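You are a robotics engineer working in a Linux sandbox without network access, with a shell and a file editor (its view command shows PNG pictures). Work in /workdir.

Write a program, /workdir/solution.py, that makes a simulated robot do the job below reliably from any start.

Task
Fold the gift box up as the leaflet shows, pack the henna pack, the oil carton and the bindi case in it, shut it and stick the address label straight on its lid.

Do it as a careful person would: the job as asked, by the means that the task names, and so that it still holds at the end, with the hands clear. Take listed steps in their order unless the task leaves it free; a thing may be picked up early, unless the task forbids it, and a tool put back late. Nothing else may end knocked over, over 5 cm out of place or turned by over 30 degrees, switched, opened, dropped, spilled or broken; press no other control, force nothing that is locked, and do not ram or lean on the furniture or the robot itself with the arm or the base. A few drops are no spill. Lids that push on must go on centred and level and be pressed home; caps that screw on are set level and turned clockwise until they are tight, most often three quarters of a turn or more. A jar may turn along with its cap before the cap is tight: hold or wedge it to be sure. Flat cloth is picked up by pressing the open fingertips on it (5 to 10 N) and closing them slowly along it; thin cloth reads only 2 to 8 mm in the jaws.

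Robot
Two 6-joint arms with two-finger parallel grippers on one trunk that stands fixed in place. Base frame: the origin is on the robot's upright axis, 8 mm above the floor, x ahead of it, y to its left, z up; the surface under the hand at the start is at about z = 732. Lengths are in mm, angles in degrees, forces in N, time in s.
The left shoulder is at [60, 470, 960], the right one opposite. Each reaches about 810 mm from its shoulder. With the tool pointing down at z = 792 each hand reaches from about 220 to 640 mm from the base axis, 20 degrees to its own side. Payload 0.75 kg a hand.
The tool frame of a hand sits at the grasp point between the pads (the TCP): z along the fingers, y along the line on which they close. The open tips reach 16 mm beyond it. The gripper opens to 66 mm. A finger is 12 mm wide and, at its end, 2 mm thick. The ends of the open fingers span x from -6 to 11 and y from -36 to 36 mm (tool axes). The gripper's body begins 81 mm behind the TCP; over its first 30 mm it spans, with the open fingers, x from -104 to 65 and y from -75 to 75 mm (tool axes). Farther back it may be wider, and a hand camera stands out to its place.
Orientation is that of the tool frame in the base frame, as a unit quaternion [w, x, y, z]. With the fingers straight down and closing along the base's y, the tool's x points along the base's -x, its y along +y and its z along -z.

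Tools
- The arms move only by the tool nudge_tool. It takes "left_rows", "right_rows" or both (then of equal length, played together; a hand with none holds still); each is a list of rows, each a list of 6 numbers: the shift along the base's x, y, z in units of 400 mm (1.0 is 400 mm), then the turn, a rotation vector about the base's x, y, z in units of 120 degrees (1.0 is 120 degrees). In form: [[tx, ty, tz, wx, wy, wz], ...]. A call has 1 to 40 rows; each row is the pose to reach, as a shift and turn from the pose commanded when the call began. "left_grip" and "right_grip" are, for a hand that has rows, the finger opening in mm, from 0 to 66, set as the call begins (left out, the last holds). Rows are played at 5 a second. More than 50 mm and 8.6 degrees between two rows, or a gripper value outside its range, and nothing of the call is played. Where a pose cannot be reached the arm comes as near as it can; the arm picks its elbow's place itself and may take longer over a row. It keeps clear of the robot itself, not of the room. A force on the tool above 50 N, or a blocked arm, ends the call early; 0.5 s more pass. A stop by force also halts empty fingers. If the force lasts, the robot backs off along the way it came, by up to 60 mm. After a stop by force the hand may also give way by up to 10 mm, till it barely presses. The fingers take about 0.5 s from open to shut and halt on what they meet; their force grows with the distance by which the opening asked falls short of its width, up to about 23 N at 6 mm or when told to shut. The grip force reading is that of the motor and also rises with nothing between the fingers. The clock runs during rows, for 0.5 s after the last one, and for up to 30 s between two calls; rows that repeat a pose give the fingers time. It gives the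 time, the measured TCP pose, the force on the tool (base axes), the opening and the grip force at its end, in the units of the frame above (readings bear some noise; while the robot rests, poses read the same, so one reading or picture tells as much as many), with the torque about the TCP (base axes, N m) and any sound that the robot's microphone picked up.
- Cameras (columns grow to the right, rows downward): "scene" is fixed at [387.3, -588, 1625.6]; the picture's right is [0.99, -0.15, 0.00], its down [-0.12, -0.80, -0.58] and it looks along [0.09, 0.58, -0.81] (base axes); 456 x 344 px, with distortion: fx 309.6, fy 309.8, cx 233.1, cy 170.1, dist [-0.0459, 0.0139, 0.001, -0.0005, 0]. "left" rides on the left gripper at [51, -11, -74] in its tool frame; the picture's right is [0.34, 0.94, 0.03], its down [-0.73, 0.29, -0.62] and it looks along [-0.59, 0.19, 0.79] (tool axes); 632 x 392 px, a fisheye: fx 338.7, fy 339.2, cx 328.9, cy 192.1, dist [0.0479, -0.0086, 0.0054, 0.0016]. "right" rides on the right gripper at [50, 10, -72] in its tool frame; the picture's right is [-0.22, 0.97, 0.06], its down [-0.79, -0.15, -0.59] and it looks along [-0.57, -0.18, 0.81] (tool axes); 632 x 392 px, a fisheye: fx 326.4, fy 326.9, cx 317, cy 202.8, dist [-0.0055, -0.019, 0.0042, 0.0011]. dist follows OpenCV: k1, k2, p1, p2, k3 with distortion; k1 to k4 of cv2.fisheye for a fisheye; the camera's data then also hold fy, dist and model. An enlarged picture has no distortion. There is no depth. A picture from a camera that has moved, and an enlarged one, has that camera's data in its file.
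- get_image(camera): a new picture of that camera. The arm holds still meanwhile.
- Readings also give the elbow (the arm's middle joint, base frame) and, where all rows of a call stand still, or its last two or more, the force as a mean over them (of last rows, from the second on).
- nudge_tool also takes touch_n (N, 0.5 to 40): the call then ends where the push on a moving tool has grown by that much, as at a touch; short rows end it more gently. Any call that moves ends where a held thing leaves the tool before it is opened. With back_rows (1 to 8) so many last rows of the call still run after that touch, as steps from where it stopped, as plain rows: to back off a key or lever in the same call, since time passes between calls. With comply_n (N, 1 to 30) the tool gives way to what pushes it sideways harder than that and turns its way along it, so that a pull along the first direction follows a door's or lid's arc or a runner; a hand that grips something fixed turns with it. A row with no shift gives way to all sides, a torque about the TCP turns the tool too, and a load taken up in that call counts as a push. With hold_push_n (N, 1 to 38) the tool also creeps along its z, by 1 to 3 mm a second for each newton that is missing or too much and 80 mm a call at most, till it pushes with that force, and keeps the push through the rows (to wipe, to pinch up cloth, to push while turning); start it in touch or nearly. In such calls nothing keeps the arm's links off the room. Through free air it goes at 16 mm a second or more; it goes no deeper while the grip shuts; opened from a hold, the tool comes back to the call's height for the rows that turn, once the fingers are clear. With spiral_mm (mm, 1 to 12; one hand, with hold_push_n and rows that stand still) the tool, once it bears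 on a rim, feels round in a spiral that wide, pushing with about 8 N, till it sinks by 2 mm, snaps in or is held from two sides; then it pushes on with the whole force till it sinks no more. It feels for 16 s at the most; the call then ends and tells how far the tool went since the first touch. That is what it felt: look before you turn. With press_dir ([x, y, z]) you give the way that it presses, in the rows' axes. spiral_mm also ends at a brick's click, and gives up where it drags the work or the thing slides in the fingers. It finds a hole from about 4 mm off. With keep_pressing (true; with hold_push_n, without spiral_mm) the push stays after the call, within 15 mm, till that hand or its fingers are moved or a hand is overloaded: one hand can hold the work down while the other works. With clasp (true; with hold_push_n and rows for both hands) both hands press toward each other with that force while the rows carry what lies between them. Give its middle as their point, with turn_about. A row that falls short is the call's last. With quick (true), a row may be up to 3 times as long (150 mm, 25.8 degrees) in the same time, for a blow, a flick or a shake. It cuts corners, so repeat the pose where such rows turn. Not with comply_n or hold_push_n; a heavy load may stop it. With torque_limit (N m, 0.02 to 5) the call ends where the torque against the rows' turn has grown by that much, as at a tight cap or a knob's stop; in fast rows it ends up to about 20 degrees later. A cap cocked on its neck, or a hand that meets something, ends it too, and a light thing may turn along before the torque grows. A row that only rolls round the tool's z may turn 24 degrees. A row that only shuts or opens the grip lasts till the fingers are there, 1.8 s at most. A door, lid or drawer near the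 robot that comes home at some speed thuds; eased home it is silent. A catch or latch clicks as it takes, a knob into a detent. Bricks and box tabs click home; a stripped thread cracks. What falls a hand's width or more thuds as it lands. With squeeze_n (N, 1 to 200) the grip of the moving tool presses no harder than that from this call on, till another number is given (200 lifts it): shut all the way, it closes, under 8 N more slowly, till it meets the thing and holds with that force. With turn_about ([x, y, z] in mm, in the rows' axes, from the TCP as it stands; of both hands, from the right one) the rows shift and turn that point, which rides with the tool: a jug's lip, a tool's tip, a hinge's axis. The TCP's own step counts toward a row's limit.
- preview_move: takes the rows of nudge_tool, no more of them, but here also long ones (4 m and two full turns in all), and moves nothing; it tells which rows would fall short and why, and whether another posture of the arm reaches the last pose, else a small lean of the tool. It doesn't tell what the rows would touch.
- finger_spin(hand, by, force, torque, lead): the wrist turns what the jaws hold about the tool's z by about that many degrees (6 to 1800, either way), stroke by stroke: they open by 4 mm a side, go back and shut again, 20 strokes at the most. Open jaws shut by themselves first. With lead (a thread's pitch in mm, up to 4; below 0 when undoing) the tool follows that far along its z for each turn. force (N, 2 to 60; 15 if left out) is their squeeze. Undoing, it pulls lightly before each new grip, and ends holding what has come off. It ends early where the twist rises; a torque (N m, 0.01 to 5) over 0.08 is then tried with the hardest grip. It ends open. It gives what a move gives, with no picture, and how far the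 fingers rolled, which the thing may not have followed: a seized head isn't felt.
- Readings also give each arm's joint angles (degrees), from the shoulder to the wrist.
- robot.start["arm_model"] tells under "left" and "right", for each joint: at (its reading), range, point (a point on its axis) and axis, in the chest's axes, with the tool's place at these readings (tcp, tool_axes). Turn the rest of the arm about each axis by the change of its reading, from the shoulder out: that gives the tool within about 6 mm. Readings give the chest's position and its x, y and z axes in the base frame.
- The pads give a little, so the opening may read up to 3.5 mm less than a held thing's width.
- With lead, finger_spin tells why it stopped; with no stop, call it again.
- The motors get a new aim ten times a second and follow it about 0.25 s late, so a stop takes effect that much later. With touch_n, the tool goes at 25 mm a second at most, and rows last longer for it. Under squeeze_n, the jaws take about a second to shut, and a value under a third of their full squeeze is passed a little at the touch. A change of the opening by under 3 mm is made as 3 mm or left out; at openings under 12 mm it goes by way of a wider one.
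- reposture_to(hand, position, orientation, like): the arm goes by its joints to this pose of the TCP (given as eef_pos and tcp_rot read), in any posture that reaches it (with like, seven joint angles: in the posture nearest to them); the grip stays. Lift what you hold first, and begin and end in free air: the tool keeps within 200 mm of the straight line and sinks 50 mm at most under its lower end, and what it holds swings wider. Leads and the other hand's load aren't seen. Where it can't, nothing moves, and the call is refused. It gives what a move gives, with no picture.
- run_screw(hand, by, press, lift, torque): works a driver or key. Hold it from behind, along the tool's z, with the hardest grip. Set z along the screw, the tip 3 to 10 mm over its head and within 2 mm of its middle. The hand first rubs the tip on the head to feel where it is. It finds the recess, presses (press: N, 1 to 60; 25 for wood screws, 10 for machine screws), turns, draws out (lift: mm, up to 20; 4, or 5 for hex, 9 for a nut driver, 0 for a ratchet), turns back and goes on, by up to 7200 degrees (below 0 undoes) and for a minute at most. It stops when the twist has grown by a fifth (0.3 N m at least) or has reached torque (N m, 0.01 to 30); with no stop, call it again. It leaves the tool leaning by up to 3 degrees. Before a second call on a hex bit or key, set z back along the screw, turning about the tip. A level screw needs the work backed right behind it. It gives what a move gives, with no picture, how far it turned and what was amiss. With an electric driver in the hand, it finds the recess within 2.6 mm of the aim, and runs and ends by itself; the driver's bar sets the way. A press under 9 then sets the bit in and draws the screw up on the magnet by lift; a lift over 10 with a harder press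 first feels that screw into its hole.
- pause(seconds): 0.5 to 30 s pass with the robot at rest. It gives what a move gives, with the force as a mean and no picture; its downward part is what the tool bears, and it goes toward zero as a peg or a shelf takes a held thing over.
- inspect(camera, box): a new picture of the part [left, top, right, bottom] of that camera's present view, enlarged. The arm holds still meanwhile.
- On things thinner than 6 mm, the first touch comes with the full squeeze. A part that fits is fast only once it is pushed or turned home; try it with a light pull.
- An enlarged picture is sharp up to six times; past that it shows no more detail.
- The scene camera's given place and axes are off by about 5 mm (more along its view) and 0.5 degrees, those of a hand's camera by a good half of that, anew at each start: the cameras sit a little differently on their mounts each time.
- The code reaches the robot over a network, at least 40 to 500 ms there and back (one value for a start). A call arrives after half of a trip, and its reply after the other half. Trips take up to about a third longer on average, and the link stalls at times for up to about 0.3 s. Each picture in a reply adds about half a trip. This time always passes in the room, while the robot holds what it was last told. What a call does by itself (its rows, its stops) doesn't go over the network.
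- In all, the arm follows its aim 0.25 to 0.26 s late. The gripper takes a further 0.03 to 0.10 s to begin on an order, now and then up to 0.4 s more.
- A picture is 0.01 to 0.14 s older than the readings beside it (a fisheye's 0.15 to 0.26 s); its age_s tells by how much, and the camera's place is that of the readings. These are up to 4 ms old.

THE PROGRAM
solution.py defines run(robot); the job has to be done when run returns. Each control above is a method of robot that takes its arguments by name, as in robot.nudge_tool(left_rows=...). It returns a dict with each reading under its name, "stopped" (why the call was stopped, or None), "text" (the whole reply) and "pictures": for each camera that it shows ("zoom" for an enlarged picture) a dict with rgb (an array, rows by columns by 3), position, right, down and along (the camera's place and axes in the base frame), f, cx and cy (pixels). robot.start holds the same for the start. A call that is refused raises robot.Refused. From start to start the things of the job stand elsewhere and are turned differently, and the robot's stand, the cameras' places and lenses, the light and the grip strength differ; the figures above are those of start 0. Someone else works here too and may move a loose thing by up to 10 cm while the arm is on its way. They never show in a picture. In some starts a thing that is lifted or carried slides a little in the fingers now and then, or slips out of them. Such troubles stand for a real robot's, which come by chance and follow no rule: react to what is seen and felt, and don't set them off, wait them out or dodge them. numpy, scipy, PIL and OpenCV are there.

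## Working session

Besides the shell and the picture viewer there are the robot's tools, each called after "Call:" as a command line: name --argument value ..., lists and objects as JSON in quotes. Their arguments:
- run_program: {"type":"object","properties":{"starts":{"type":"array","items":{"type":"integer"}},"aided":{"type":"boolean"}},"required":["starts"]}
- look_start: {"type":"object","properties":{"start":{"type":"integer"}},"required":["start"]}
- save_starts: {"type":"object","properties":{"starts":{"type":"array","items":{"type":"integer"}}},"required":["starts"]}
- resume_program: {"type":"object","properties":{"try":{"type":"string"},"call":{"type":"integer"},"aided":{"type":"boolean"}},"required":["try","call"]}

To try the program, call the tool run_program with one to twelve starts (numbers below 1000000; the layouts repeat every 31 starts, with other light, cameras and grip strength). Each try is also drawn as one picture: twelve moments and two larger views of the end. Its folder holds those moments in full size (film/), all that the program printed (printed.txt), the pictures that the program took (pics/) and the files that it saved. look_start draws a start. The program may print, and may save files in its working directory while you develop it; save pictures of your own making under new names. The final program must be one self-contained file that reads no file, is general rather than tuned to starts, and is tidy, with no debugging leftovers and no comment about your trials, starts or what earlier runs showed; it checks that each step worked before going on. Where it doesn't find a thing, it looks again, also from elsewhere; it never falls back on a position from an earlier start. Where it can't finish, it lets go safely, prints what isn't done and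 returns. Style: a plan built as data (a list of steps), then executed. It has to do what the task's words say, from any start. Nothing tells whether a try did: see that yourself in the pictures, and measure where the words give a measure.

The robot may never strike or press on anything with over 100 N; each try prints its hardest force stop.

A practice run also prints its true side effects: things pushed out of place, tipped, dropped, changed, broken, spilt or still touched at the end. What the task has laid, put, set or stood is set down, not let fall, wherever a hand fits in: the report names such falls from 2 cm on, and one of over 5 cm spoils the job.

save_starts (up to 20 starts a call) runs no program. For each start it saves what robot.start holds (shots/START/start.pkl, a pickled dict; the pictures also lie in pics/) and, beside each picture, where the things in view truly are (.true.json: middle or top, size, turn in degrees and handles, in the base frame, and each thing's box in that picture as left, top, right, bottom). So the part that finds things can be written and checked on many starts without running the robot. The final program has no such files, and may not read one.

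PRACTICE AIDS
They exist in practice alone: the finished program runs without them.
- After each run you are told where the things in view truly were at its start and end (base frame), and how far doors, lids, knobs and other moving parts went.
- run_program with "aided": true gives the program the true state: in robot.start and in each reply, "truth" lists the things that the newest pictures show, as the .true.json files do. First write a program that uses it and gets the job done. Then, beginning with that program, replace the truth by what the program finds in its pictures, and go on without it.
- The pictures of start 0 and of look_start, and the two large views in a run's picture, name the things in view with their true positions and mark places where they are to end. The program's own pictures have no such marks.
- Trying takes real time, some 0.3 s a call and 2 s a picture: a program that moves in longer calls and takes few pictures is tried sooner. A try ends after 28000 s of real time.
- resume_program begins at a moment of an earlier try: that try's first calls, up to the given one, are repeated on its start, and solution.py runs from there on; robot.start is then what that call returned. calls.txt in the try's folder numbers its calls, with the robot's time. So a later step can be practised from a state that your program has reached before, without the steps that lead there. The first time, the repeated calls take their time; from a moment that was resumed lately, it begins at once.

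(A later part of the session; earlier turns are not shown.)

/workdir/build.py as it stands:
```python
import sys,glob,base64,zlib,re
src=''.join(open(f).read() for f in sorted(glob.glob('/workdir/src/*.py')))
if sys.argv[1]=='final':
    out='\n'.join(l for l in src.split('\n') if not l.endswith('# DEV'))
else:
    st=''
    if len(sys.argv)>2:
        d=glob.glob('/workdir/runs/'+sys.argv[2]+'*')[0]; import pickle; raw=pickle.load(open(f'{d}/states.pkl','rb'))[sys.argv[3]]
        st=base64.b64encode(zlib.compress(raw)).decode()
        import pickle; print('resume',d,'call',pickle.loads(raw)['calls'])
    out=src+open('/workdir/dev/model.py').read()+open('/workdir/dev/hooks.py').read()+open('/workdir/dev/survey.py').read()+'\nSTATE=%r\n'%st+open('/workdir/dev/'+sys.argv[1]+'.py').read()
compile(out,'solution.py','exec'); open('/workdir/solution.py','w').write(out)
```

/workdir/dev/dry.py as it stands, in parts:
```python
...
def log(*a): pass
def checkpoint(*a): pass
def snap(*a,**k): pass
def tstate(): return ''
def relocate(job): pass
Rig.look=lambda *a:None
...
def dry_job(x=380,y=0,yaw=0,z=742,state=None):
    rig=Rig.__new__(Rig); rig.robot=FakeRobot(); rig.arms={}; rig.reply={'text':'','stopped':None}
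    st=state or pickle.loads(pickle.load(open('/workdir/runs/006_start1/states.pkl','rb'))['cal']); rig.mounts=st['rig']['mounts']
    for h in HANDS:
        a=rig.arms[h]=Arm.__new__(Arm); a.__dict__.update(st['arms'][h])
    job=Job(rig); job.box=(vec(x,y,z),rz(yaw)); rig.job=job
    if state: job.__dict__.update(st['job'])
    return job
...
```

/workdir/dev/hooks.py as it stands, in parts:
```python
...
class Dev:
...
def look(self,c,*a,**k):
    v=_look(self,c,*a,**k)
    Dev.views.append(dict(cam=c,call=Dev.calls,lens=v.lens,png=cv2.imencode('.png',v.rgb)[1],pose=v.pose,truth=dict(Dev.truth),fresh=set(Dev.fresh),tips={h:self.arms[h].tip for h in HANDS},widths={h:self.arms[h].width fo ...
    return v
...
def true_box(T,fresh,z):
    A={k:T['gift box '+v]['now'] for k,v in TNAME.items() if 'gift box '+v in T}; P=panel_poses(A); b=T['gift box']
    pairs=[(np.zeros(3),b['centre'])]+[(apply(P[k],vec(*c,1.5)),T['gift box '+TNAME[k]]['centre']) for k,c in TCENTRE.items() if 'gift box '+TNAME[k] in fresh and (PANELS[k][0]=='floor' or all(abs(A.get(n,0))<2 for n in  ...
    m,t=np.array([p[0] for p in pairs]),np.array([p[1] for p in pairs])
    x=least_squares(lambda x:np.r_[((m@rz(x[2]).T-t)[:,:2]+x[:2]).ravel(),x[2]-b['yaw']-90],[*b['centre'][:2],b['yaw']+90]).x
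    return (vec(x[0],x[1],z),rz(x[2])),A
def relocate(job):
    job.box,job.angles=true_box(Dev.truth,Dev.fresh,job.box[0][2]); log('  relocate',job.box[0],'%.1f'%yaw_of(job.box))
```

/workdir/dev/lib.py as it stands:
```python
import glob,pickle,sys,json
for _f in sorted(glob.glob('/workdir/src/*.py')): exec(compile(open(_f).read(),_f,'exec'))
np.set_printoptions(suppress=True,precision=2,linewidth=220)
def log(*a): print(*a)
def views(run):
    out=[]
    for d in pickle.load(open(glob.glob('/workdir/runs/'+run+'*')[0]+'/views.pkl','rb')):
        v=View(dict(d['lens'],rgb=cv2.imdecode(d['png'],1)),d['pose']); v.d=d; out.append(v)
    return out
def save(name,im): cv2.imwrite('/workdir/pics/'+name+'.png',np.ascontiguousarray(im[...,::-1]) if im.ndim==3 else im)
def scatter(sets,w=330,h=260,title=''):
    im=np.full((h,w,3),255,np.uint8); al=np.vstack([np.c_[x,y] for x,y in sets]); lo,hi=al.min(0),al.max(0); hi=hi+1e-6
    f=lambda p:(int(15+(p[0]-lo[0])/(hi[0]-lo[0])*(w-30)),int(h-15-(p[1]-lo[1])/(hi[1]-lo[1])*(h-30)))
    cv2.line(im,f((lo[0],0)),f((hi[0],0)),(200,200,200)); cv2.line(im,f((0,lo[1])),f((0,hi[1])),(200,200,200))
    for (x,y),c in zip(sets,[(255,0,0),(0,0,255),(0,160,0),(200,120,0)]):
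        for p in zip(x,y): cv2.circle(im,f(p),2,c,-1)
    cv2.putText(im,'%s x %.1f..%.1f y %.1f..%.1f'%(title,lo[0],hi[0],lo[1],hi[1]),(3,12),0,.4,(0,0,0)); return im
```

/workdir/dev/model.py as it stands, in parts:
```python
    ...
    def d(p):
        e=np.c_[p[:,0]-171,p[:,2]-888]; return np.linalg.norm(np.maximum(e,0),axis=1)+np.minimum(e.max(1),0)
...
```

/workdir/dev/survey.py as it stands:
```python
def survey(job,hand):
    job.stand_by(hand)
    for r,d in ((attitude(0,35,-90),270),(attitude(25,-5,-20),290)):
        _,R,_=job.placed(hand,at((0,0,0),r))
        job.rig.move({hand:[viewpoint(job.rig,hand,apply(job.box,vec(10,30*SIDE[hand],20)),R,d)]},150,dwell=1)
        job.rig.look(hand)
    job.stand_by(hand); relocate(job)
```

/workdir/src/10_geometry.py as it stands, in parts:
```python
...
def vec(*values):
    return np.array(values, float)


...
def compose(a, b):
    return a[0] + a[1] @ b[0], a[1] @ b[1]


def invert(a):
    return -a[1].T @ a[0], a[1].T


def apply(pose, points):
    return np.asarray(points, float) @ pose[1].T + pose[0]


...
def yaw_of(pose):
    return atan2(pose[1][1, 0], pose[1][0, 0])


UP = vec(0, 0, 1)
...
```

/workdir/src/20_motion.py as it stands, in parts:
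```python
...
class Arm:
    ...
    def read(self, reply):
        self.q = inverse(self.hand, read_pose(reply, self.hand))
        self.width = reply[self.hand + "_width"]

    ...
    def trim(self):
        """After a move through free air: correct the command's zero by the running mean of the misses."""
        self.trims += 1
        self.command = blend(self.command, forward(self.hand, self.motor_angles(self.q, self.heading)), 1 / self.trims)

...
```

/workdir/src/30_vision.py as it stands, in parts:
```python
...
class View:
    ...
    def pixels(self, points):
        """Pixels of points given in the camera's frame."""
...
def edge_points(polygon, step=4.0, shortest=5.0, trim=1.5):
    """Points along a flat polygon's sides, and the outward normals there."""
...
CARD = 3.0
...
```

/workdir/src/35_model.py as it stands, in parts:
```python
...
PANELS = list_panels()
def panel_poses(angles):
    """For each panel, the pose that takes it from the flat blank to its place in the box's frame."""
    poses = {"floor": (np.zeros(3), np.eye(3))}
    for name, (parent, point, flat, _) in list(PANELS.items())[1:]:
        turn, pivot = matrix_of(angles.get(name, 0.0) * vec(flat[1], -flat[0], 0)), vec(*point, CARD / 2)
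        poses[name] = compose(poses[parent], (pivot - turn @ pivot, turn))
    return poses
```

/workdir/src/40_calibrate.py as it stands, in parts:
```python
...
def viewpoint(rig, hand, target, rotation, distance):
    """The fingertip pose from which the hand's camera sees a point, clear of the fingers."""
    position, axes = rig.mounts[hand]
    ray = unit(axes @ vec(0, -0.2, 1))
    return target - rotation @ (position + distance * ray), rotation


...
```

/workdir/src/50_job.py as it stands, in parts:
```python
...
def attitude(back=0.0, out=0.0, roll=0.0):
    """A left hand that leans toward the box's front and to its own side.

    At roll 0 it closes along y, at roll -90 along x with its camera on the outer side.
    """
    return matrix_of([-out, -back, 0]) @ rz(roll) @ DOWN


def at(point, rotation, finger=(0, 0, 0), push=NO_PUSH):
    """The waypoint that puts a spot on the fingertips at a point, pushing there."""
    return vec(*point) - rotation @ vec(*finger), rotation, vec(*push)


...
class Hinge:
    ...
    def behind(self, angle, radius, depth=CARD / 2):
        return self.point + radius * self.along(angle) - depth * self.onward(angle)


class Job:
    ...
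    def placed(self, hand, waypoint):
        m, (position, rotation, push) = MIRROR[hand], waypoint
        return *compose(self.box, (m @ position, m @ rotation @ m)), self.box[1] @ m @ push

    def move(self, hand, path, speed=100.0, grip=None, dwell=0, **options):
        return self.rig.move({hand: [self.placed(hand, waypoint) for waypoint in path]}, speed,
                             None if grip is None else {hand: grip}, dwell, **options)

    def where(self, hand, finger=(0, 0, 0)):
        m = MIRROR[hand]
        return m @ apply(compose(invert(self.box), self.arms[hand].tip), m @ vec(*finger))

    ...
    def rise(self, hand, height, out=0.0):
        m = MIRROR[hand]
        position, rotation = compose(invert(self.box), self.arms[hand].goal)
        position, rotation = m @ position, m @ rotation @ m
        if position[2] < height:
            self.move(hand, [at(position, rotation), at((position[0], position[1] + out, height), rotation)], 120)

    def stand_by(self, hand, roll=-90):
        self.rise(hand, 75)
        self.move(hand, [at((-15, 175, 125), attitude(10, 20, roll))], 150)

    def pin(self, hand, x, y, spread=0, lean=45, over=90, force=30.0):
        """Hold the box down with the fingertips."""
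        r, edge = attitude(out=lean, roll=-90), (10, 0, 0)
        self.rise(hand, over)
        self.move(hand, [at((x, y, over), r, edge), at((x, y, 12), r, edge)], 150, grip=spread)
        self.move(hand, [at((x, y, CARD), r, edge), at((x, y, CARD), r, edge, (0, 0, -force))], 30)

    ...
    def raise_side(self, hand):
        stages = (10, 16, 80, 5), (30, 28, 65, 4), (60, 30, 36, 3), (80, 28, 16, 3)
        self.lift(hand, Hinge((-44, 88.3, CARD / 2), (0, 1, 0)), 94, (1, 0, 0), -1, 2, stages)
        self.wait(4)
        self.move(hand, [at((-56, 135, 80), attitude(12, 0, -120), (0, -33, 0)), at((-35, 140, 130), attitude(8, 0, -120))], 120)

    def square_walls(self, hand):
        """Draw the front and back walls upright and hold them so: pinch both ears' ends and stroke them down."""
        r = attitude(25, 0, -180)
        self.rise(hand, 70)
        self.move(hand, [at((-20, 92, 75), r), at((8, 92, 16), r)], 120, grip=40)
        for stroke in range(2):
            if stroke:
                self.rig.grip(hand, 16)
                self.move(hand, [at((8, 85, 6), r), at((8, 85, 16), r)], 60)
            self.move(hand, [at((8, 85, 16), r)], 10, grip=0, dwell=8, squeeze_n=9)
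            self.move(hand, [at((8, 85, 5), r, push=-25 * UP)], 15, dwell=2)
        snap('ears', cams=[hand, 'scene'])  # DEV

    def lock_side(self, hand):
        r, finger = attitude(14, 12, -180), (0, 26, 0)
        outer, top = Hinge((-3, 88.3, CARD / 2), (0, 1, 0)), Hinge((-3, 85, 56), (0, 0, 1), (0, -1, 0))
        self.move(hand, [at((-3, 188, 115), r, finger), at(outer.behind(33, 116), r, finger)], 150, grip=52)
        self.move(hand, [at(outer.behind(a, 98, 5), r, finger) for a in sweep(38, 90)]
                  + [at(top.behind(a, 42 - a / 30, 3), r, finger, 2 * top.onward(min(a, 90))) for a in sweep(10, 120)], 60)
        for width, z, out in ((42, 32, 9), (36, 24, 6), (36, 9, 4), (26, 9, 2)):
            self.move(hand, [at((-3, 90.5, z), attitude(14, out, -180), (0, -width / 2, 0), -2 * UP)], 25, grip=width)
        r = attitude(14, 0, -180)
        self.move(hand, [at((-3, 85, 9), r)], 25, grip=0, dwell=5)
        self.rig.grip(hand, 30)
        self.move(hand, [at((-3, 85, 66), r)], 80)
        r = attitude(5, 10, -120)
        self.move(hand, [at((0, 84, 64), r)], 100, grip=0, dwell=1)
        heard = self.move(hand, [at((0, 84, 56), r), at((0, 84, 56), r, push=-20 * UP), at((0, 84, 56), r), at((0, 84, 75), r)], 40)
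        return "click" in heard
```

View /workdir/pics/m.png

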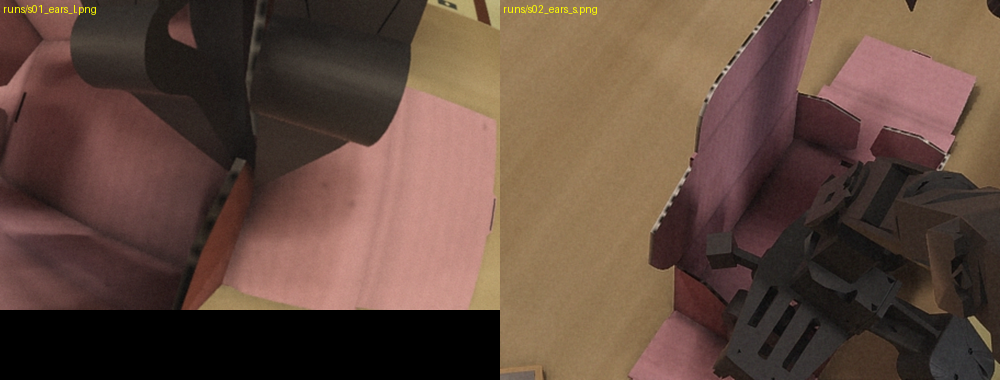

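```bash
cd /workdir && cat > dev/t12.py <<'E'
exec(open('/workdir/dev/lib.py').read()); exec(open('/workdir/dev/survey.py').read())
for run,calls in (('031',range(144,151)),('034',(153,))):
  for x in pickle.load(open(f'runs/{run}_start1/rec.pkl','rb')):
    if x['call'] in calls:
        a=x['arms']['left']; T={t['name']:t for t in x['o']['truth']}
        t=compose(invert(x['box']),a['tip']); g=compose(invert(x['box']),a['goal'])
        print(x['call'],x['box'][0],round(yaw_of(x['box']),1),t[0],'toolY',t[1][:,1]*57.3,[ (k[9:],apply(invert(x['box']),T[k].get('pivot',T[k].get('centre'))).round(0)) for k in T if k in('gift box','gift box left front ear','gift box left back ear','gift box front wall','gift box back wall')],T.get('gift box',{}).get('yaw'))
E
python3 dev/t12.py
```

```text
144 [385.05  33.08 744.69] -5.6 [-0.75 60.53 67.24] toolY [57.3  -0.27 -0.13] [('', array([1., 0., 0.])), ('left front ear', array([-60.,  85.,  26.])), ('left back ear', array([60., 86., 25.])), ('front wall', array([-51.,  -0.,   0.])), ('back wall', array([52.,  1.,  0.]))] -95.0
145 [385.05  33.08 744.69] -5.6 [ 1.25 59.31 57.7 ] toolY [57.3   0.18  0.05] [('', array([1., 0., 0.])), ('left front ear', array([-60.,  85.,  26.])), ('left back ear', array([60., 86., 25.])), ('front wall', array([-51.,  -0.,   0.])), ('back wall', array([52.,  1.,  0.]))] -95.0
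146 [385.05  33.08 744.69] -5.6 [ 2.03 59.71 56.47] toolY [57.3   0.18  0.05] [('', array([1., 0., 0.])), ('left front ear', array([-57.,  85.,  26.])), ('left back ear', array([58., 86., 26.])), ('front wall', array([-51.,  -1.,   0.])), ('back wall', array([52.,  1.,  0.]))] -95.0
147 [385.05  33.08 744.69] -5.6 [ 2.63 59.78 55.25] toolY [57.3  -0.03  0.47] [('', array([1., 0., 0.])), ('left back ear', array([57., 86., 26.])), ('left front ear', array([-53.,  84.,  27.])), ('front wall', array([-51.,  -1.,   0.])), ('back wall', array([52.,  1.,  0.]))] -95.0
148 [385.05  33.08 744.69] -5.6 [ 2.72 59.9  53.83] toolY [57.3  -0.    0.36] [('', array([1., 0., 0.])), ('left back ear', array([55., 86., 27.])), ('left front ear', array([-51.,  84.,  27.])), ('front wall', array([-51.,  -1.,   0.])), ('back wall', array([52.,  1.,  0.]))] -95.0
149 [385.05  33.08 744.69] -5.6 [ 2.67 58.56 52.47] toolY [57.3   0.29  0.07] [('', array([1., 0., 0.])), ('left front ear', array([-51.,  84.,  27.])), ('left back ear', array([55., 86., 27.])), ('front wall', array([-50.,  -1.,   0.])), ('back wall', array([52.,  1.,  0.]))] -95.0
150 [385.05  33.08 744.69] -5.6 [ 2.33 58.11 50.19] toolY [57.3   0.42 -0.02] [('', array([1., 0., 0.])), ('left front ear', array([-51.,  84.,  27.])), ('left back ear', array([54., 86., 27.])), ('front wall', array([-50.,  -1.,   0.])), ('back wall', array([52.,  1.,  0.]))] -95.0
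153 [385.05  33.08 744.69] -5.6 [ 1.8  59.61 48.08] toolY [57.3   0.31 -0.24] [('', array([1., 0., 1.])), ('left front ear', array([-50.,  84.,  27.])), ('left back ear', array([53., 86., 27.])), ('front wall', array([-51.,  -1.,   1.])), ('back wall', array([52.,  1.,  1.]))] -95.0
```

```bash
cd /workdir && cat >> dev/lib.py <<'E'
exec(open('/workdir/dev/survey.py').read())
def overlay(v,box,A,col=(0,255,0),im=None,k=1):
    im=cv2.resize(v.rgb,None,fx=k,fy=k,interpolation=cv2.INTER_CUBIC) if im is None else im
    for n,p in panel_poses(A).items():
        for z in (0,3):
            pts=apply(compose(box,p),edge_points(PANELS[n][3],3,2,0)[0]+z*UP); c=apply(invert(v.pose),pts); u=v.pixels(c)[c[:,2]>5]
            for x,y in (u+.5)*k-.5:
                if 0<=x<im.shape[1]-1 and 0<=y<im.shape[0]-1: im[int(round(y)),int(round(x))]=col
    return im
E
cat > dev/t12.py <<'E'
exec(open('/workdir/dev/lib.py').read())
ims=[]
for run,i in (('031',0),('037',0)):
    v=[v for v in views(run) if v.d['cam']=='left'][i]
    box,A=true_box(v.d['truth'],v.d['fresh'],v.d['box'][0][2]); print(box[0],yaw_of(box),A['front'],A['back'])
    im=overlay(v,box,A,k=1); g=(im==(0,255,0)).all(-1); im[ndi.binary_dilation(g)]=(0,255,0); ims.append(im[::-1,::-1])
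save('m',np.hstack(ims))
E
python3 dev/t12.py
```

```text
Traceback (most recent call last):
  File "/workdir/dev/t12.py", line 5, in <module>
    box,A=true_box(v.d['truth'],v.d['fresh'],v.d['box'][0][2]); print(box[0],yaw_of(box),A['front'],A['back'])
          ^^^^^^^^
NameError: name 'true_box' is not defined
```

View /workdir/pics/m.png

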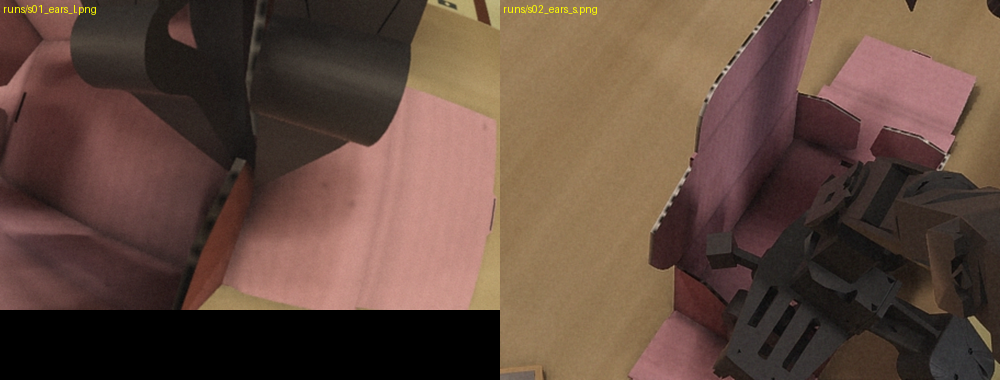

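```bash
cd /workdir && python3 - <<'E'
s=open('dev/hooks.py').read()
a=s.index("TNAME={"); b=s.index("def relocate")
open('dev/survey.py','a').write(s[a:b]); open('dev/hooks.py','w').write(s[:a]+s[b:])
E
python3 dev/t12.py
```

```text
[385.79  33.13 744.69] -4.974932057587198 91.7 85.1
[386.34  28.28 744.69] -3.824755583761449 74.4 92.1
```

View /workdir/pics/m.png

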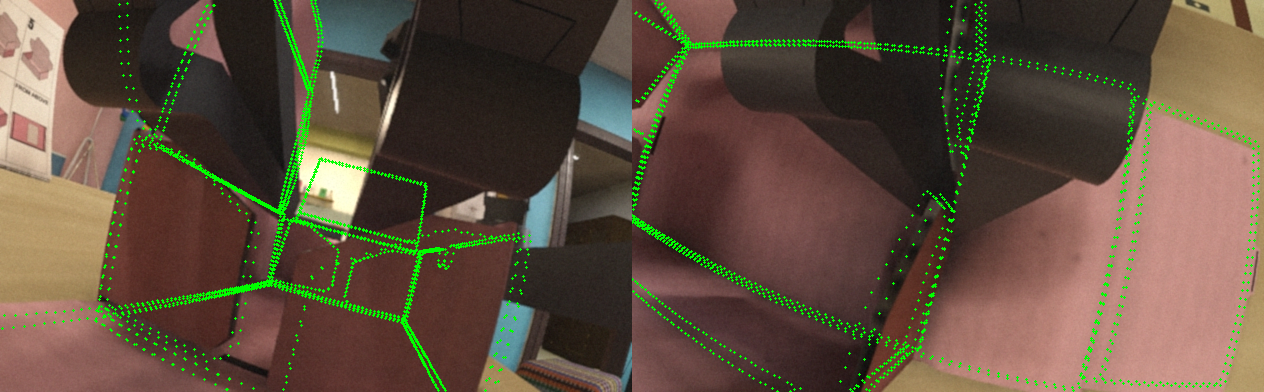

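```bash
cd /workdir && cat > dev/e3.py <<'E'
def experiment(job):
    hand='left'; r = attitude(27, 0, -180)
    job.rise(hand, 70); Dev.quiet=True
    job.move(hand, [at((-20, 92, 75), r), at((-12, 92, 34), r)], 120, grip=40)
    def state(t):
        job.rig.look('right'); log(t,job.where(hand).round(1),job.arms[hand].width,job.rig.reply['left_contact_force'],tstate()[:62])
    _,R,_=job.placed('right',at((0,0,0),attitude(10,35,-90)))
    job.rig.move({'right':[viewpoint(job.rig,'right',apply(job.box,vec(0,30,30)),R,330)]},150,dwell=1)
    for x,z in ((-12,34),(12,24),(4,20),(7,20),(1,20)):
        job.move(hand, [at((x, 88, z), r)], 60)
        job.move(hand, [at((x, 86, z), r)], 10, grip=0, dwell=8, squeeze_n=9)
        job.move(hand, [at((x, 86, z-11), r, push=-16 * UP)], 15, dwell=2)
        state('pinch %d'%x)
        if x==4: snap('both',cams=['left','right'])
        job.move(hand, [at((x, 86, z-9), r)], 60)
        job.move(hand, [at((x, 88, z-9), r)], 10, grip=30, dwell=2)
    job.rise(hand,80); state('free')
    r, finger = attitude(0, 60, -90), (15, 0, -38)
    job.move(hand, [at((-15, 115, 90), r, finger)], 120, squeeze_n=200)
    for dx in (0,3,-3):
        job.move(hand, [at((dx, 90, 66), r, finger)], 120, grip=60,dwell=2)
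        job.move(hand, [at((dx, 89, 53), r, finger), at((dx, 89, 51), r, finger, -18 * UP)], 25)
        for width, z in ((48, 50), (38, 49), (28, 49)):
            job.move(hand, [at((dx, 88, z), r, finger, -18 * UP)], 25, grip=width, dwell=1); state('press %d'%dx)
        if dx==0: snap('press',cams=['left','right'])
E
python3 dev/dry.py e3 031 raised 2>&1 | tail -8; python3 build.py e3 031 raised
```

```text
Traceback (most recent call last):
  File "/workdir/dev/dry.py", line 81, in <module>
    experiment(dry_job(state=pickle.loads(pickle.load(open(glob.glob('/workdir/runs/'+sys.argv[2]+'*')[0]+'/states.pkl','rb'))[sys.argv[3]])))
    ~~~~~~~~~~^^^^^^^^^^^^^^^^^^^^^^^^^^^^^^^^^^^^^^^^^^^^^^^^^^^^^^^^^^^^^^^^^^^^^^^^^^^^^^^^^^^^^^^^^^^^^^^^^^^^^^^^^^^^^^^^^^^^^^^^^^^^^^^^
  File "<string>", line 3, in experiment
NameError: name 'Dev' is not defined
resume /workdir/runs/031_start1 call 142
```

```bash
cd /workdir && sed -i "s/^def relocate(job): pass/def relocate(job): pass\nclass Dev: pass/; s/rig.reply={'text':'','stopped':None}/rig.reply=__import__('collections').defaultdict(lambda:None,text='')/" dev/dry.py && python3 dev/dry.py e3 031 raised 2>&1 | tail -8
```

```text
  _m L card 0 rail left wing 6
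  _m L card 0 rail left wing 0
  _m L card 0 rail left wing 0
  _m L card 0 rail left wing 0
  _m L card 2 rail left wing 0
```

Call:
resume_program --try "031_start1" --call 142 --aided true

```text
start 1: the program ran to its end; ended at 460 s after 64 calls; force stops 0; side effects: bk box left front ear is still touched; picture: runs/038_start1/film.png
truly, at the start (base frame, mm): gift box middle [384.0, 35.0, 745.0], turned -93.0 degrees; henna pack middle [612.0, 349.0, 759.0], turned 135.0 degrees; gift box inside top [388.0, 34.0, 746.0], turned -93.0 degrees; oil carton middle [575.0, 295.0, 761.0], turned 101.0 degrees; bindi case middle [511.0, 272.0, 759.0], turned 57.0 degrees; address label middle [411.0, -401.0, 818.0], turned -70.0 degrees; gift box left inner wall middle [394.0, 208.0, 745.0], turned to -0.0 degrees (shut 90.0, open 0.0); gift box left wall top middle [392.0, 179.0, 745.0], turned to -0.0 degrees (shut 90.0, open 0.0); gift box left outer wall middle [390.0, 149.0, 745.0], turned to -0.0 degrees (shut 90.0, open 0.0); gift box left front ear middle [313.0, 146.0, 745.0], turned to -0.0 degrees (shut 90.0, open 0.0); gift box right front ear middle [301.0, -68.0, 745.0], turned to -0.0 degrees (shut 90.0, open 0.0); gift box left back ear middle [466.0, 137.0, 745.0], turned to 0.0 degrees (shut 90.0, open 0.0); gift box right outer wall middle [377.0, -80.0, 745.0], turned to -0.0 degrees (shut 90.0, open 0.0); gift box right wall top middle [376.0, -110.0, 745.0], turned to -0.0 degrees (shut 90.0, open 0.0); gift box front wall middle [306.0, 39.0, 745.0], turned to 0.0 degrees (shut 90.0, open 0.0); gift box right inner wall middle [374.0, -139.0, 745.0], turned to -0.0 degrees (shut 90.0, open 0.0)
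truly, at the end (base frame, mm): gift box middle [386.0, 28.0, 745.0], turned -98.0 degrees; henna pack middle [612.0, 349.0, 759.0], turned 135.0 degrees; gift box inside top [390.0, 27.0, 746.0], turned -98.0 degrees; oil carton middle [575.0, 295.0, 761.0], turned 101.0 degrees; bindi case middle [511.0, 272.0, 759.0], turned 57.0 degrees; address label middle [411.0, -401.0, 818.0], turned -70.0 degrees; gift box left front ear middle [370.0, 124.0, 769.0], turned to 69.4 degrees (shut 90.0, open 0.0); gift box left back ear middle [439.0, 113.0, 775.0], turned to 71.9 degrees (shut 90.0, open 0.0); gift box left outer wall middle [402.0, 142.0, 745.0], turned to 1.0 degrees (shut 90.0, open 0.0); gift box front wall middle [336.0, 35.0, 771.0], turned to 92.5 degrees (shut 90.0, open 0.0); gift box back wall middle [446.0, 19.0, 770.0], turned to 69.8 degrees (shut 90.0, open 0.0); gift box left lid wing middle [483.0, 111.0, 843.0], turned to 1.4 degrees (shut 90.0, open 0.0); gift box left inner wall middle [411.0, 200.0, 746.0], turned to -0.0 degrees (shut 90.0, open 0.0); gift box lid middle [470.0, 16.0, 842.0], turned to 2.6 degrees (shut 90.0, open 0.0); gift box right front ear middle [345.0, -54.0, 769.0], turned to 83.7 degrees (shut 90.0, open 0.0); gift box right inner wall middle [361.0, -144.0, 753.0], turned to 1.1 degrees (shut 90.0, open 0.0)
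truly, parts that move: gift box left inner wall turns from 90 (shut) to 0 (open) degrees: -0 at the start, -0 to -0 on the way, -0 at the end; gift box left wall top turns from 90 (shut) to 0 (open) degrees: -0 at the start, -0 to -0 on the way, -0 at the end; gift box left outer wall turns from 90 (shut) to 0 (open) degrees: -0 at the start, -0 to 1.1 on the way, 1 at the end; gift box left front ear turns from 90 (shut) to 0 (open) degrees: -0 at the start, -0 to 91.8 on the way, 69.4 at the end; gift box right front ear turns from 90 (shut) to 0 (open) degrees: -0 at the start, -0 to 84.5 on the way, 83.7 at the end; gift box left back ear turns from 90 (shut) to 0 (open) degrees: 0 at the start, 0 to 88.8 on the way, 71.9 at the end; gift box right outer wall turns from 90 (shut) to 0 (open) degrees: -0 at the start, -0 to -0 on the way, -0 at the end; gift box right wall top turns from 90 (shut) to 0 (open) degrees: -0 at the start, -0 to 1.1 on the way, 1.1 at the end
END box[386, 28, 745] y-8 t0 F=92 B=70 lid=3 Lfe=69 Lbe=72 Lo=1 Lw=1 Rfe=84 Rbe=85? Ro=78? Rt=1? Ri=1? Rw=-10?
```

```bash
cd /workdir && COLS=2 W=632 ./L 038 40
```

```text
runs/038_start1
10:21
#143 L [-14 33 70] e[0.5 -1.2 -0.1] F[0 0 -3] w30 | box[386,33,745] y-5 t0 F=74 B=72 lid=3 Lfe=71 Lbe=79 Rfe=84 Rbe=85 Ro=78 Rt=1 Ri=1 Rw=-10 
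pinch -12 [-12.1  91.   18.3] 2.5 [2.1, -0.3, 15.0] box[378, 38, 745] y-4 t0 F=93 B=71 lid=2 Lfe=90 Lbe=79 Lo=1 Rf
pinch 12 [ 6.6 85.9  8.2] 2.5 [-1.5, 1.7, 16.6] box[378, 32, 745] y-4 t0 F=82 B=93 lid=2 Lfe=85 Lbe=88 Lo=1 Rf
pinch 4 [ 1.1 86.7  8.5] 2.7 [-0.5, 0.7, 18.3] box[383, 30, 745] y-4 t0 F=81 B=93 lid=2 Lfe=85 Lbe=86 Rfe=84?
  snap 2 both box[383, 30, 745] y-4 t0 F=81 B=93 lid=2 Lfe=85 Lbe=86 Rfe=84? Rbe=85? Ro=78? Rt=1? Ri=1? Rw=-10
pinch 7 [ 3.9 86.   8.6] 2.7 [-0.8, 0.4, 18.6] box[386, 29, 745] y-5 t0 F=80 B=93 lid=2 Lfe=85 Lbe=86 Rfe=84?
pinch 1 [ 1.2 87.7 11.6] 2.3 [-2.8, 3.7, 26.5] box[383, 29, 745] y-7 t0 F=89 B=80 lid=2 Lfe=83 Lbe=79 Rfe=84?
free [ 1.  87.6 80.4] 30.4 [-1.6, 0.6, -3.5] box[383, 29, 745] y-7 t0 F=82 B=80 lid=2 Lfe=85 Lbe=79 Rfe=84?
press 0 [ 1.5 46.7 49.9] 46.6 [-5.4, 5.6, 26.4] box[383, 29, 745] y-7 t0 F=90 B=88 lid=2 Lfe=84 Lbe=80 Rfe=84?
press 0 [ 0.7 46.4 48.5] 38.4 [-7.0, 5.6, 28.6] box[383, 29, 745] y-7 t0 F=93 B=92 lid=2 Lfe=83 Lbe=79 Rfe=84?
press 0 [-0.5 45.6 47.9] 29.6 [-7.1, 7.3, 28.3] box[383, 29, 745] y-8 t0 F=93 B=91 lid=3 Lfe=83 Lbe=79 Lw=3 Rf
  snap 4 press box[383, 29, 745] y-8 t0 F=93 B=91 lid=3 Lfe=83 Lbe=79 Lw=3 Rfe=84? Rbe=85? Ro=78? Rt=1? Ri=1? Rw=-10?
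press 3 [ 6.2 48.1 50.8] 46.8 [-5.2, 5.7, 27.4] box[386, 28, 745] y-8 t0 F=88 B=86 lid=2 Lfe=80 Lbe=76 Lw=1 Rf
press 3 [ 6.4 48.5 49.3] 37.6 [-4.8, 5.7, 26.6] box[386, 28, 745] y-8 t0 F=92 B=91 lid=2 Lfe=79 Lbe=75 Lw=1 Rf
press 3 [ 4.6 47.  48. ] 27.9 [-5.0, 4.4, 26.0] box[386, 28, 745] y-8 t0 F=93 B=81 lid=2 Lfe=80 Lbe=75 Lw=1 Rf
press -3 [ 0.5 48.4 49.8] 48.1 [-2.3, 2.4, 26.1] box[386, 28, 745] y-8 t0 F=82 B=70 lid=3 Lfe=72 Lbe=72 Lo=1 Lw
press -3 [ 2.4 48.5 48.9] 37.4 [-1.6, 4.6, 25.5] box[386, 28, 745] y-8 t0 F=90 B=70 lid=3 Lfe=69 Lbe=72 Lo=1 Lw
press -3 [ 1.  47.8 48.1] 28.6 [-3.2, 3.5, 26.6] box[386, 28, 745] y-8 t0 F=92 B=70 lid=3 Lfe=69 Lbe=72 Lo=1 Lw
```

View /workdir/pics/m.png

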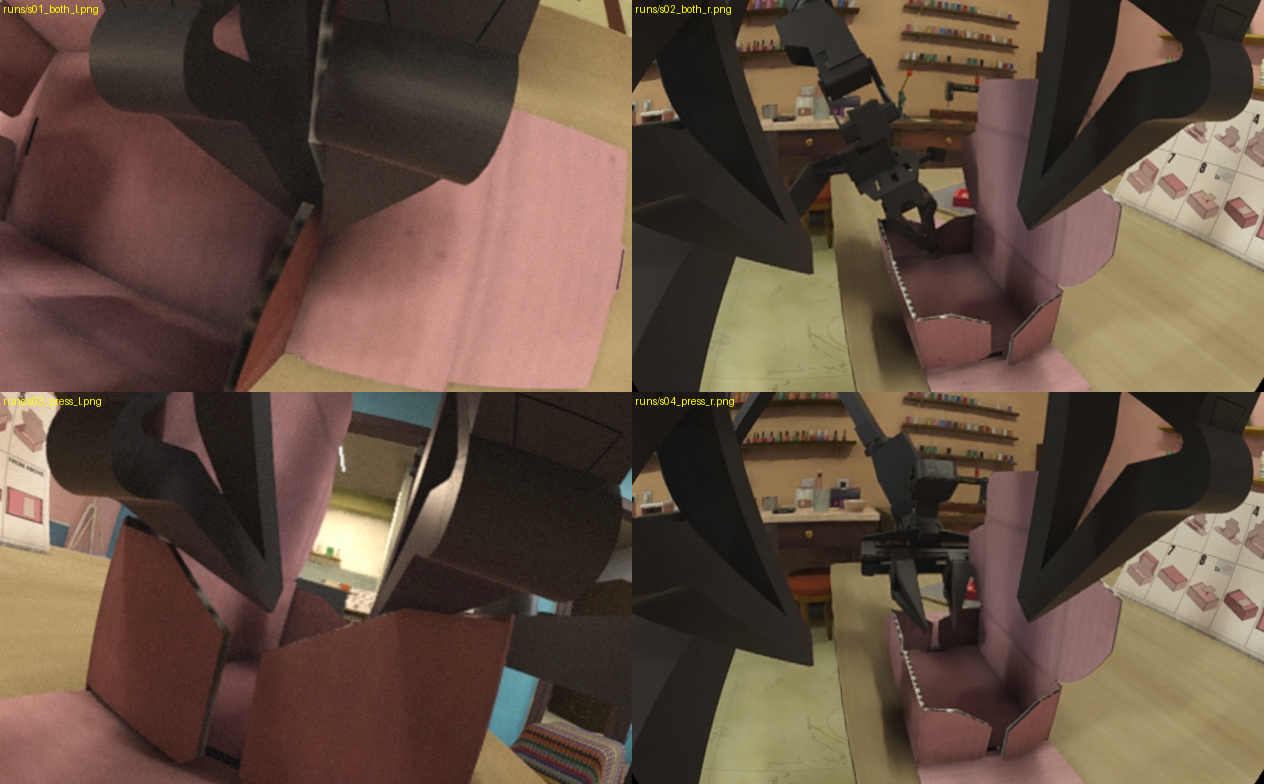

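```bash
cd /workdir
cat > dev/e3.py <<'E'
def experiment(job):
    hand='left'
    job.rise(hand, 80); Dev.quiet=True
    def state(t):
        job.rig.look('right'); log(t,job.where(hand).round(1),job.arms[hand].width,job.rig.reply['left_contact_force'],tstate()[:72])
    _,R,_=job.placed('right',at((0,0,0),attitude(10,35,-90)))
    job.rig.move({'right':[viewpoint(job.rig,'right',apply(job.box,vec(0,30,30)),R,330)]},150,dwell=1)
    r, finger = attitude(0, 72, -90), (14.3, 0, -32)
    job.move(hand, [at((-15, 115, 90), r, finger)], 120)
    for dx in (0,-3,3,6):
        job.move(hand, [at((dx, 96, 66), r, finger)], 120); job.rig.look('right'); relocate(job)
        job.move(hand, [at((dx, 91, 64), r, finger)], 120, grip=62,dwell=2)
        job.move(hand, [at((dx, 90, 53), r, finger), at((dx, 90, 51), r, finger, -18 * UP)], 25)
        for width, z in ((50, 50), (40, 49), (32, 49)):
            job.move(hand, [at((dx, 89, z), r, finger, -18 * UP)], 25, grip=width, dwell=1); state('press %d'%dx)
        if dx==-3: snap('press',cams=['left','right'])
E
python3 dev/dry.py e3 031 raised 2>&1 | tail -8; python3 build.py e3 031 raised
```

```text
  _m L wide -241 body 0
  _m L wide -241 body 0
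  _m L wide -241 body 0
  _m L wide -241 body 0
  _m L wide -241 body 0
  _m L wide -241 body 0
  _m L wide -241 body 0
  _m L wide -241 body 0
resume /workdir/runs/031_start1 call 142
```

Call:
resume_program --try "031_start1" --call 142 --aided true

```text
start 1: the program ran to its end; ended at 417 s after 45 calls; force stops 0; side effects: bk box left dust is still touched; bk box left back ear is still touched; picture: runs/039_start1/film.png
truly, at the start (base frame, mm): gift box middle [384.0, 35.0, 745.0], turned -93.0 degrees; henna pack middle [612.0, 349.0, 759.0], turned 135.0 degrees; gift box inside top [388.0, 34.0, 746.0], turned -93.0 degrees; oil carton middle [575.0, 295.0, 761.0], turned 101.0 degrees; bindi case middle [511.0, 272.0, 759.0], turned 57.0 degrees; address label middle [411.0, -401.0, 818.0], turned -70.0 degrees; gift box left inner wall middle [394.0, 208.0, 745.0], turned to -0.0 degrees (shut 90.0, open 0.0); gift box left wall top middle [392.0, 179.0, 745.0], turned to -0.0 degrees (shut 90.0, open 0.0); gift box left outer wall middle [390.0, 149.0, 745.0], turned to -0.0 degrees (shut 90.0, open 0.0); gift box left front ear middle [313.0, 146.0, 745.0], turned to -0.0 degrees (shut 90.0, open 0.0); gift box right front ear middle [301.0, -68.0, 745.0], turned to -0.0 degrees (shut 90.0, open 0.0); gift box left back ear middle [466.0, 137.0, 745.0], turned to 0.0 degrees (shut 90.0, open 0.0); gift box right outer wall middle [377.0, -80.0, 745.0], turned to -0.0 degrees (shut 90.0, open 0.0); gift box right wall top middle [376.0, -110.0, 745.0], turned to -0.0 degrees (shut 90.0, open 0.0); gift box front wall middle [306.0, 39.0, 745.0], turned to 0.0 degrees (shut 90.0, open 0.0); gift box right inner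 wall middle [374.0, -139.0, 745.0], turned to -0.0 degrees (shut 90.0, open 0.0)
truly, at the end (base frame, mm): gift box middle [386.0, 33.0, 745.0], turned -95.0 degrees; henna pack middle [612.0, 349.0, 759.0], turned 135.0 degrees; gift box inside top [390.0, 32.0, 746.0], turned -95.0 degrees; oil carton middle [575.0, 295.0, 761.0], turned 101.0 degrees; bindi case middle [511.0, 272.0, 759.0], turned 57.0 degrees; address label middle [411.0, -401.0, 818.0], turned -70.0 degrees; gift box left back ear middle [422.0, 120.0, 769.0], turned to 76.3 degrees (shut 90.0, open 0.0); gift box left front ear middle [360.0, 128.0, 772.0], turned to 70.7 degrees (shut 90.0, open 0.0); gift box left lid wing middle [443.0, 124.0, 848.0], turned to -5.7 degrees (shut 90.0, open 0.0); gift box left outer wall middle [396.0, 147.0, 745.0], turned to -0.0 degrees (shut 90.0, open 0.0); gift box back wall middle [436.0, 28.0, 771.0], turned to 92.8 degrees (shut 90.0, open 0.0); gift box lid middle [433.0, 29.0, 847.0], turned to -0.2 degrees (shut 90.0, open 0.0); gift box front wall middle [331.0, 37.0, 771.0], turned to 82.0 degrees (shut 90.0, open 0.0); gift box left inner wall middle [401.0, 206.0, 745.0], turned to -0.0 degrees (shut 90.0, open 0.0); gift box tuck flap middle [429.0, 29.0, 920.0], turned to 0.0 degrees (shut 90.0, open 0.0); gift box right lid wing middle [428.0, -67.0, 848.0], turned to -10.0 degrees (shut 90.0, open 0.0)
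truly, parts that move: gift box left inner wall turns from 90 (shut) to 0 (open) degrees: -0 at the start, -0 to -0 on the way, -0 at the end; gift box left wall top turns from 90 (shut) to 0 (open) degrees: -0 at the start, -0 to -0 on the way, 0 at the end; gift box left outer wall turns from 90 (shut) to 0 (open) degrees: -0 at the start, -0 to 0.9 on the way, -0 at the end; gift box left front ear turns from 90 (shut) to 0 (open) degrees: -0 at the start, -0 to 73 on the way, 70.7 at the end; gift box right front ear turns from 90 (shut) to 0 (open) degrees: -0 at the start, -0 to 84.5 on the way, 84.5 at the end; gift box left back ear turns from 90 (shut) to 0 (open) degrees: 0 at the start, 0 to 83 on the way, 76.3 at the end; gift box right outer wall turns from 90 (shut) to 0 (open) degrees: -0 at the start, -0 to -0 on the way, -0 at the end; gift box right wall top turns from 90 (shut) to 0 (open) degrees: -0 at the start, -0 to 1.1 on the way, 1.1 at the end
END box[386, 33, 745] y-5 t0 F=82 B=93 Lfe=71 Lbe=76 Lw=-6 Rfe=84? Rbe=85? Ro=78? Rt=1? Ri=1? Rw=-10?
```

```bash
cd /workdir && COLS=2 W=632 ./L 039 40
```

```text
runs/039_start1
10:24
#143 L [-14 33 80] e[0.8 -1.2 0.4] F[1 1 -4] w30 | box[386,33,745] y-5 t0 F=74 B=72 lid=3 Lfe=71 Lbe=79 Rfe=84 Rbe=85 Ro=78 Rt=1 Ri=1 Rw=-10 
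  relocate [385.91  33.1  744.69] -5.0
press 0 [ 2.  55.1 59.6] 48.5 [-2.4, 6.2, 25.6] box[386, 33, 745] y-5 t0 F=82 B=77 lid=2 Lfe=72 Lbe=82 Rfe=84? Rbe=85? R
press 0 [ 2.3 54.7 58.1] 38.4 [-7.1, 7.0, 28.2] box[386, 33, 745] y-5 t0 F=88 B=82 lid=2 Lfe=72 Lbe=83 Rfe=84? Rbe=85? R
press 0 [ 2.1 54.7 56.6] 31.5 [-5.9, 4.5, 25.6] box[386, 33, 745] y-5 t0 F=92 B=86 lid=2 Lfe=73 Lbe=83 Rfe=84? Rbe=85? R
  relocate [385.85  33.09 744.69] -5.0
press -3 [-2.5 54.3 58.2] 49.4 [-3.7, 5.2, 24.3] box[386, 33, 745] y-5 t0 F=89 B=87 lid=2 Lfe=67 Lbe=80 Rfe=84? Rbe=85? R
press -3 [-2.7 54.1 57. ] 40.9 [-5.4, 6.3, 27.9] box[386, 33, 745] y-5 t0 F=92 B=90 lid=2 Lfe=68 Lbe=79 Rfe=84? Rbe=85? R
press -3 [-4.8 52.5 56.5] 32.8 [-6.4, 7.3, 29.1] box[386, 33, 745] y-5 t0 F=92 B=81 lid=2 Lfe=73 Lbe=79 Rfe=84? Rbe=85? R
  snap 2 press box[386, 33, 745] y-5 t0 F=92 B=81 lid=2 Lfe=73 Lbe=79 Rfe=84? Rbe=85? Ro=78? Rt=1? Ri=1? Rw=-10?
  relocate [385.84  32.89 744.69] -5.0
press 3 [ 4.6 54.5 57.8] 49.4 [-2.0, 3.5, 25.2] box[386, 33, 745] y-5 t0 F=89 B=88 lid=2 Lfe=71 Lbe=80 Lw=-2 Rfe=84? Rbe
press 3 [ 5.3 54.6 56.7] 40.5 [-5.5, 4.9, 25.4] box[386, 33, 745] y-5 t0 F=93 B=92 Lfe=71 Lbe=80 Lw=-5 Rfe=84? Rbe=85? R
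press 3 [ 7.7 54.4 56.1] 31.7 [0.2, 1.7, 21.6] box[386, 33, 745] y-5 t0 F=93 B=93 lid=1 Lfe=72 Lbe=80 Lw=-2 Rfe=84? Rbe
  relocate [385.94  32.68 744.69] -5.0
press 6 [ 7.4 55.4 57.9] 49.4 [-3.8, 5.9, 25.5] box[386, 33, 745] y-5 t0 F=90 B=86 lid=2 Lfe=71 Lbe=76 Lw=-2 Rfe=84? Rbe
press 6 [ 8.2 55.5 56.8] 39.9 [-5.9, 6.7, 25.0] box[386, 33, 745] y-5 t0 F=91 B=91 Lfe=71 Lbe=76 Lw=-5 Rfe=84? Rbe=85? R
press 6 [10.6 55.2 56.3] 32.1 [-2.2, 2.9, 21.3] box[386, 33, 745] y-5 t0 F=82 B=93 Lfe=71 Lbe=76 Lw=-6 Rfe=84? Rbe=85? R
```

```bash
cd /workdir
python3 - <<'E'
s=open('src/50_job.py').read()
a=s.index('    def square_walls'); b=s.index('    def lock_side')
s=s[:a]+'''    def square_walls(self, hand):
        """Draw the front and back walls upright and hold them so: lay the fingers on two ears and close them."""
        r, flank = attitude(0, 72, -90), (14.3, 0, -32)
        self.rise(hand, 80)
        self.move(hand, [at((-15, 115, 90), r, flank)], 120)
        for widths in ((50, 40, 34), (50, 41)):
            self.move(hand, [at((0, 93, 65), r, flank)], 120)
            self.move(hand, [at((1, 91, 63), r, flank)], grip=62, dwell=2)
            self.move(hand, [at((1, 90, 53), r, flank), at((1, 90, 51), r, flank, -18 * UP)], 25)
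            for width in widths:
                self.move(hand, [at((1, 89, 49), r, flank, -18 * UP)], 25, grip=width, dwell=1)

'''+s[b:]
s=s.replace("at((-3, 188, 115), r, finger), at(outer.behind(33, 116), r, finger)]","at((-3, 192, 118), r, finger), at(outer.behind(31, 121), r, finger)]")
s=s.replace('''def pin(self, hand, x, y, spread=0, lean=45, over=90, force=30.0):''','''def pin(self, hand, x, y, spread=0, lean=45, over=90, force=30.0, z=CARD):''')
s=s.replace('''at((x, y, 12), r, edge)], 150, grip=spread)
        self.move(hand, [at((x, y, CARD), r, edge), at((x, y, CARD), r, edge, (0, 0, -force))], 30)''','''at((x, y, z + 9), r, edge)], 150, grip=spread)
        self.move(hand, [at((x, y, z), r, edge), at((x, y, z), r, edge, (0, 0, -force))], 30)''')
s=s.replace('''        self.move(hand, [at((-15, 175, 125), attitude(10, 20, roll))], 150)
''','''        self.move(hand, [at((-15, 175, 125), attitude(10, 20, roll))], 150)
        self.arms[hand].trim()
''')
open('src/50_job.py','w').write(s)
E
cat > dev/e3.py <<'E'
def experiment(job):
    job.square_walls('left'); checkpoint('squared')
    log(job.lock_side('right')); job.stand_by('right'); survey(job,'left'); checkpoint('side')
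    job.pin('right',-8,78,54,55,force=30,z=50)
    job.raise_side('left'); checkpoint('raised2')
    log(job.lock_side('left')); job.stand_by('right'); survey(job,'left'); checkpoint('sides')
E
python3 dev/dry.py e3 031 raised 2>&1 | grep -v 'wide -241' | tail -12; python3 build.py e3 031 raised
```

```text
  _m/lock_side R wide -266 fin+1 13
  _m/lock_side R wide -258 fin+1 0
  _m/lock_side L joint 1 j5 13; wide -266 fin-1 13
  _m/lock_side L wide -258 fin-1 0
resume /workdir/runs/031_start1 call 142
```

Call:
resume_program --try "031_start1" --call 142 --aided true

```text
start 1: the program ran to its end; ended at 515 s after 68 calls; force stops 0; side effects: none; picture: runs/040_start1/film.png
truly, at the start (base frame, mm): gift box middle [384.0, 35.0, 745.0], turned -93.0 degrees; henna pack middle [612.0, 349.0, 759.0], turned 135.0 degrees; gift box inside top [388.0, 34.0, 746.0], turned -93.0 degrees; oil carton middle [575.0, 295.0, 761.0], turned 101.0 degrees; bindi case middle [511.0, 272.0, 759.0], turned 57.0 degrees; address label middle [411.0, -401.0, 818.0], turned -70.0 degrees; gift box left inner wall middle [394.0, 208.0, 745.0], turned to -0.0 degrees (shut 90.0, open 0.0); gift box left wall top middle [392.0, 179.0, 745.0], turned to -0.0 degrees (shut 90.0, open 0.0); gift box left outer wall middle [390.0, 149.0, 745.0], turned to -0.0 degrees (shut 90.0, open 0.0); gift box left front ear middle [313.0, 146.0, 745.0], turned to -0.0 degrees (shut 90.0, open 0.0); gift box right front ear middle [301.0, -68.0, 745.0], turned to -0.0 degrees (shut 90.0, open 0.0); gift box left back ear middle [466.0, 137.0, 745.0], turned to 0.0 degrees (shut 90.0, open 0.0); gift box right outer wall middle [377.0, -80.0, 745.0], turned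 to -0.0 degrees (shut 90.0, open 0.0); gift box right wall top middle [376.0, -110.0, 745.0], turned to -0.0 degrees (shut 90.0, open 0.0); gift box front wall middle [306.0, 39.0, 745.0], turned to 0.0 degrees (shut 90.0, open 0.0); gift box right inner wall middle [374.0, -139.0, 745.0], turned to -0.0 degrees (shut 90.0, open 0.0)
truly, at the end (base frame, mm): gift box middle [391.0, 28.0, 745.0], turned -100.0 degrees; henna pack middle [612.0, 349.0, 759.0], turned 135.0 degrees; gift box inside top [395.0, 27.0, 746.0], turned -100.0 degrees; oil carton middle [575.0, 295.0, 761.0], turned 101.0 degrees; bindi case middle [511.0, 272.0, 759.0], turned 57.0 degrees; address label middle [411.0, -401.0, 818.0], turned -70.0 degrees; gift box left wall top middle [412.0, 148.0, 789.0], turned to 40.6 degrees (shut 90.0, open 0.0); gift box left inner wall middle [408.0, 125.0, 805.0], turned to 60.2 degrees (shut 90.0, open 0.0); gift box right lid wing middle [443.0, -78.0, 847.0], turned to -9.4 degrees (shut 90.0, open 0.0); gift box right inner wall middle [362.0, -141.0, 764.0], turned to 1.2 degrees (shut 90.0, open 0.0); gift box right wall top middle [367.0, -114.0, 757.0], turned to 1.1 degrees (shut 90.0, open 0.0); gift box left lid wing middle [472.0, 111.0, 847.0], turned to 0.0 degrees (shut 90.0, open 0.0); gift box right front ear middle [342.0, -58.0, 772.0], turned to 69.0 degrees (shut 90.0, open 0.0); gift box left front ear middle [373.0, 119.0, 773.0], turned to 85.3 degrees (shut 90.0, open 0.0); gift box left outer wall middle [409.0, 131.0, 765.0], turned to 50.9 degrees (shut 90.0, open 0.0); gift box right outer wall middle [372.0, -85.0, 750.0], turned to 12.3 degrees (shut 90.0, open 0.0)
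truly, parts that move: gift box left inner wall turns from 90 (shut) to 0 (open) degrees: -0 at the start, -9.8 to 111.6 on the way, 60.2 at the end; gift box left wall top turns from 90 (shut) to 0 (open) degrees: -0 at the start, -3.7 to 68.5 on the way, 40.6 at the end; gift box left outer wall turns from 90 (shut) to 0 (open) degrees: -0 at the start, -9.8 to 90.3 on the way, 50.9 at the end; gift box left front ear turns from 90 (shut) to 0 (open) degrees: -0 at the start, -0 to 89.7 on the way, 85.3 at the end; gift box right front ear turns from 90 (shut) to 0 (open) degrees: -0 at the start, -0 to 89 on the way, 69 at the end; gift box left back ear turns from 90 (shut) to 0 (open) degrees: 0 at the start, 0 to 89.8 on the way, 79.2 at the end; gift box right outer wall turns from 90 (shut) to 0 (open) degrees: -0 at the start, -0 to 22 on the way, 12.3 at the end; gift box right wall top turns from 90 (shut) to 0 (open) degrees: -0 at the start, -0 to 1.1 on the way, 1.1 at the end
END box[391, 28, 745] y-10 t0 F=82? B=80? lid=2? Lfe=85 Lbe=79? Lo=51 Lt=41 Li=60 Rfe=69 Rbe=77? Ro=12 Rt=1 Ri=1 Rw=-9
```

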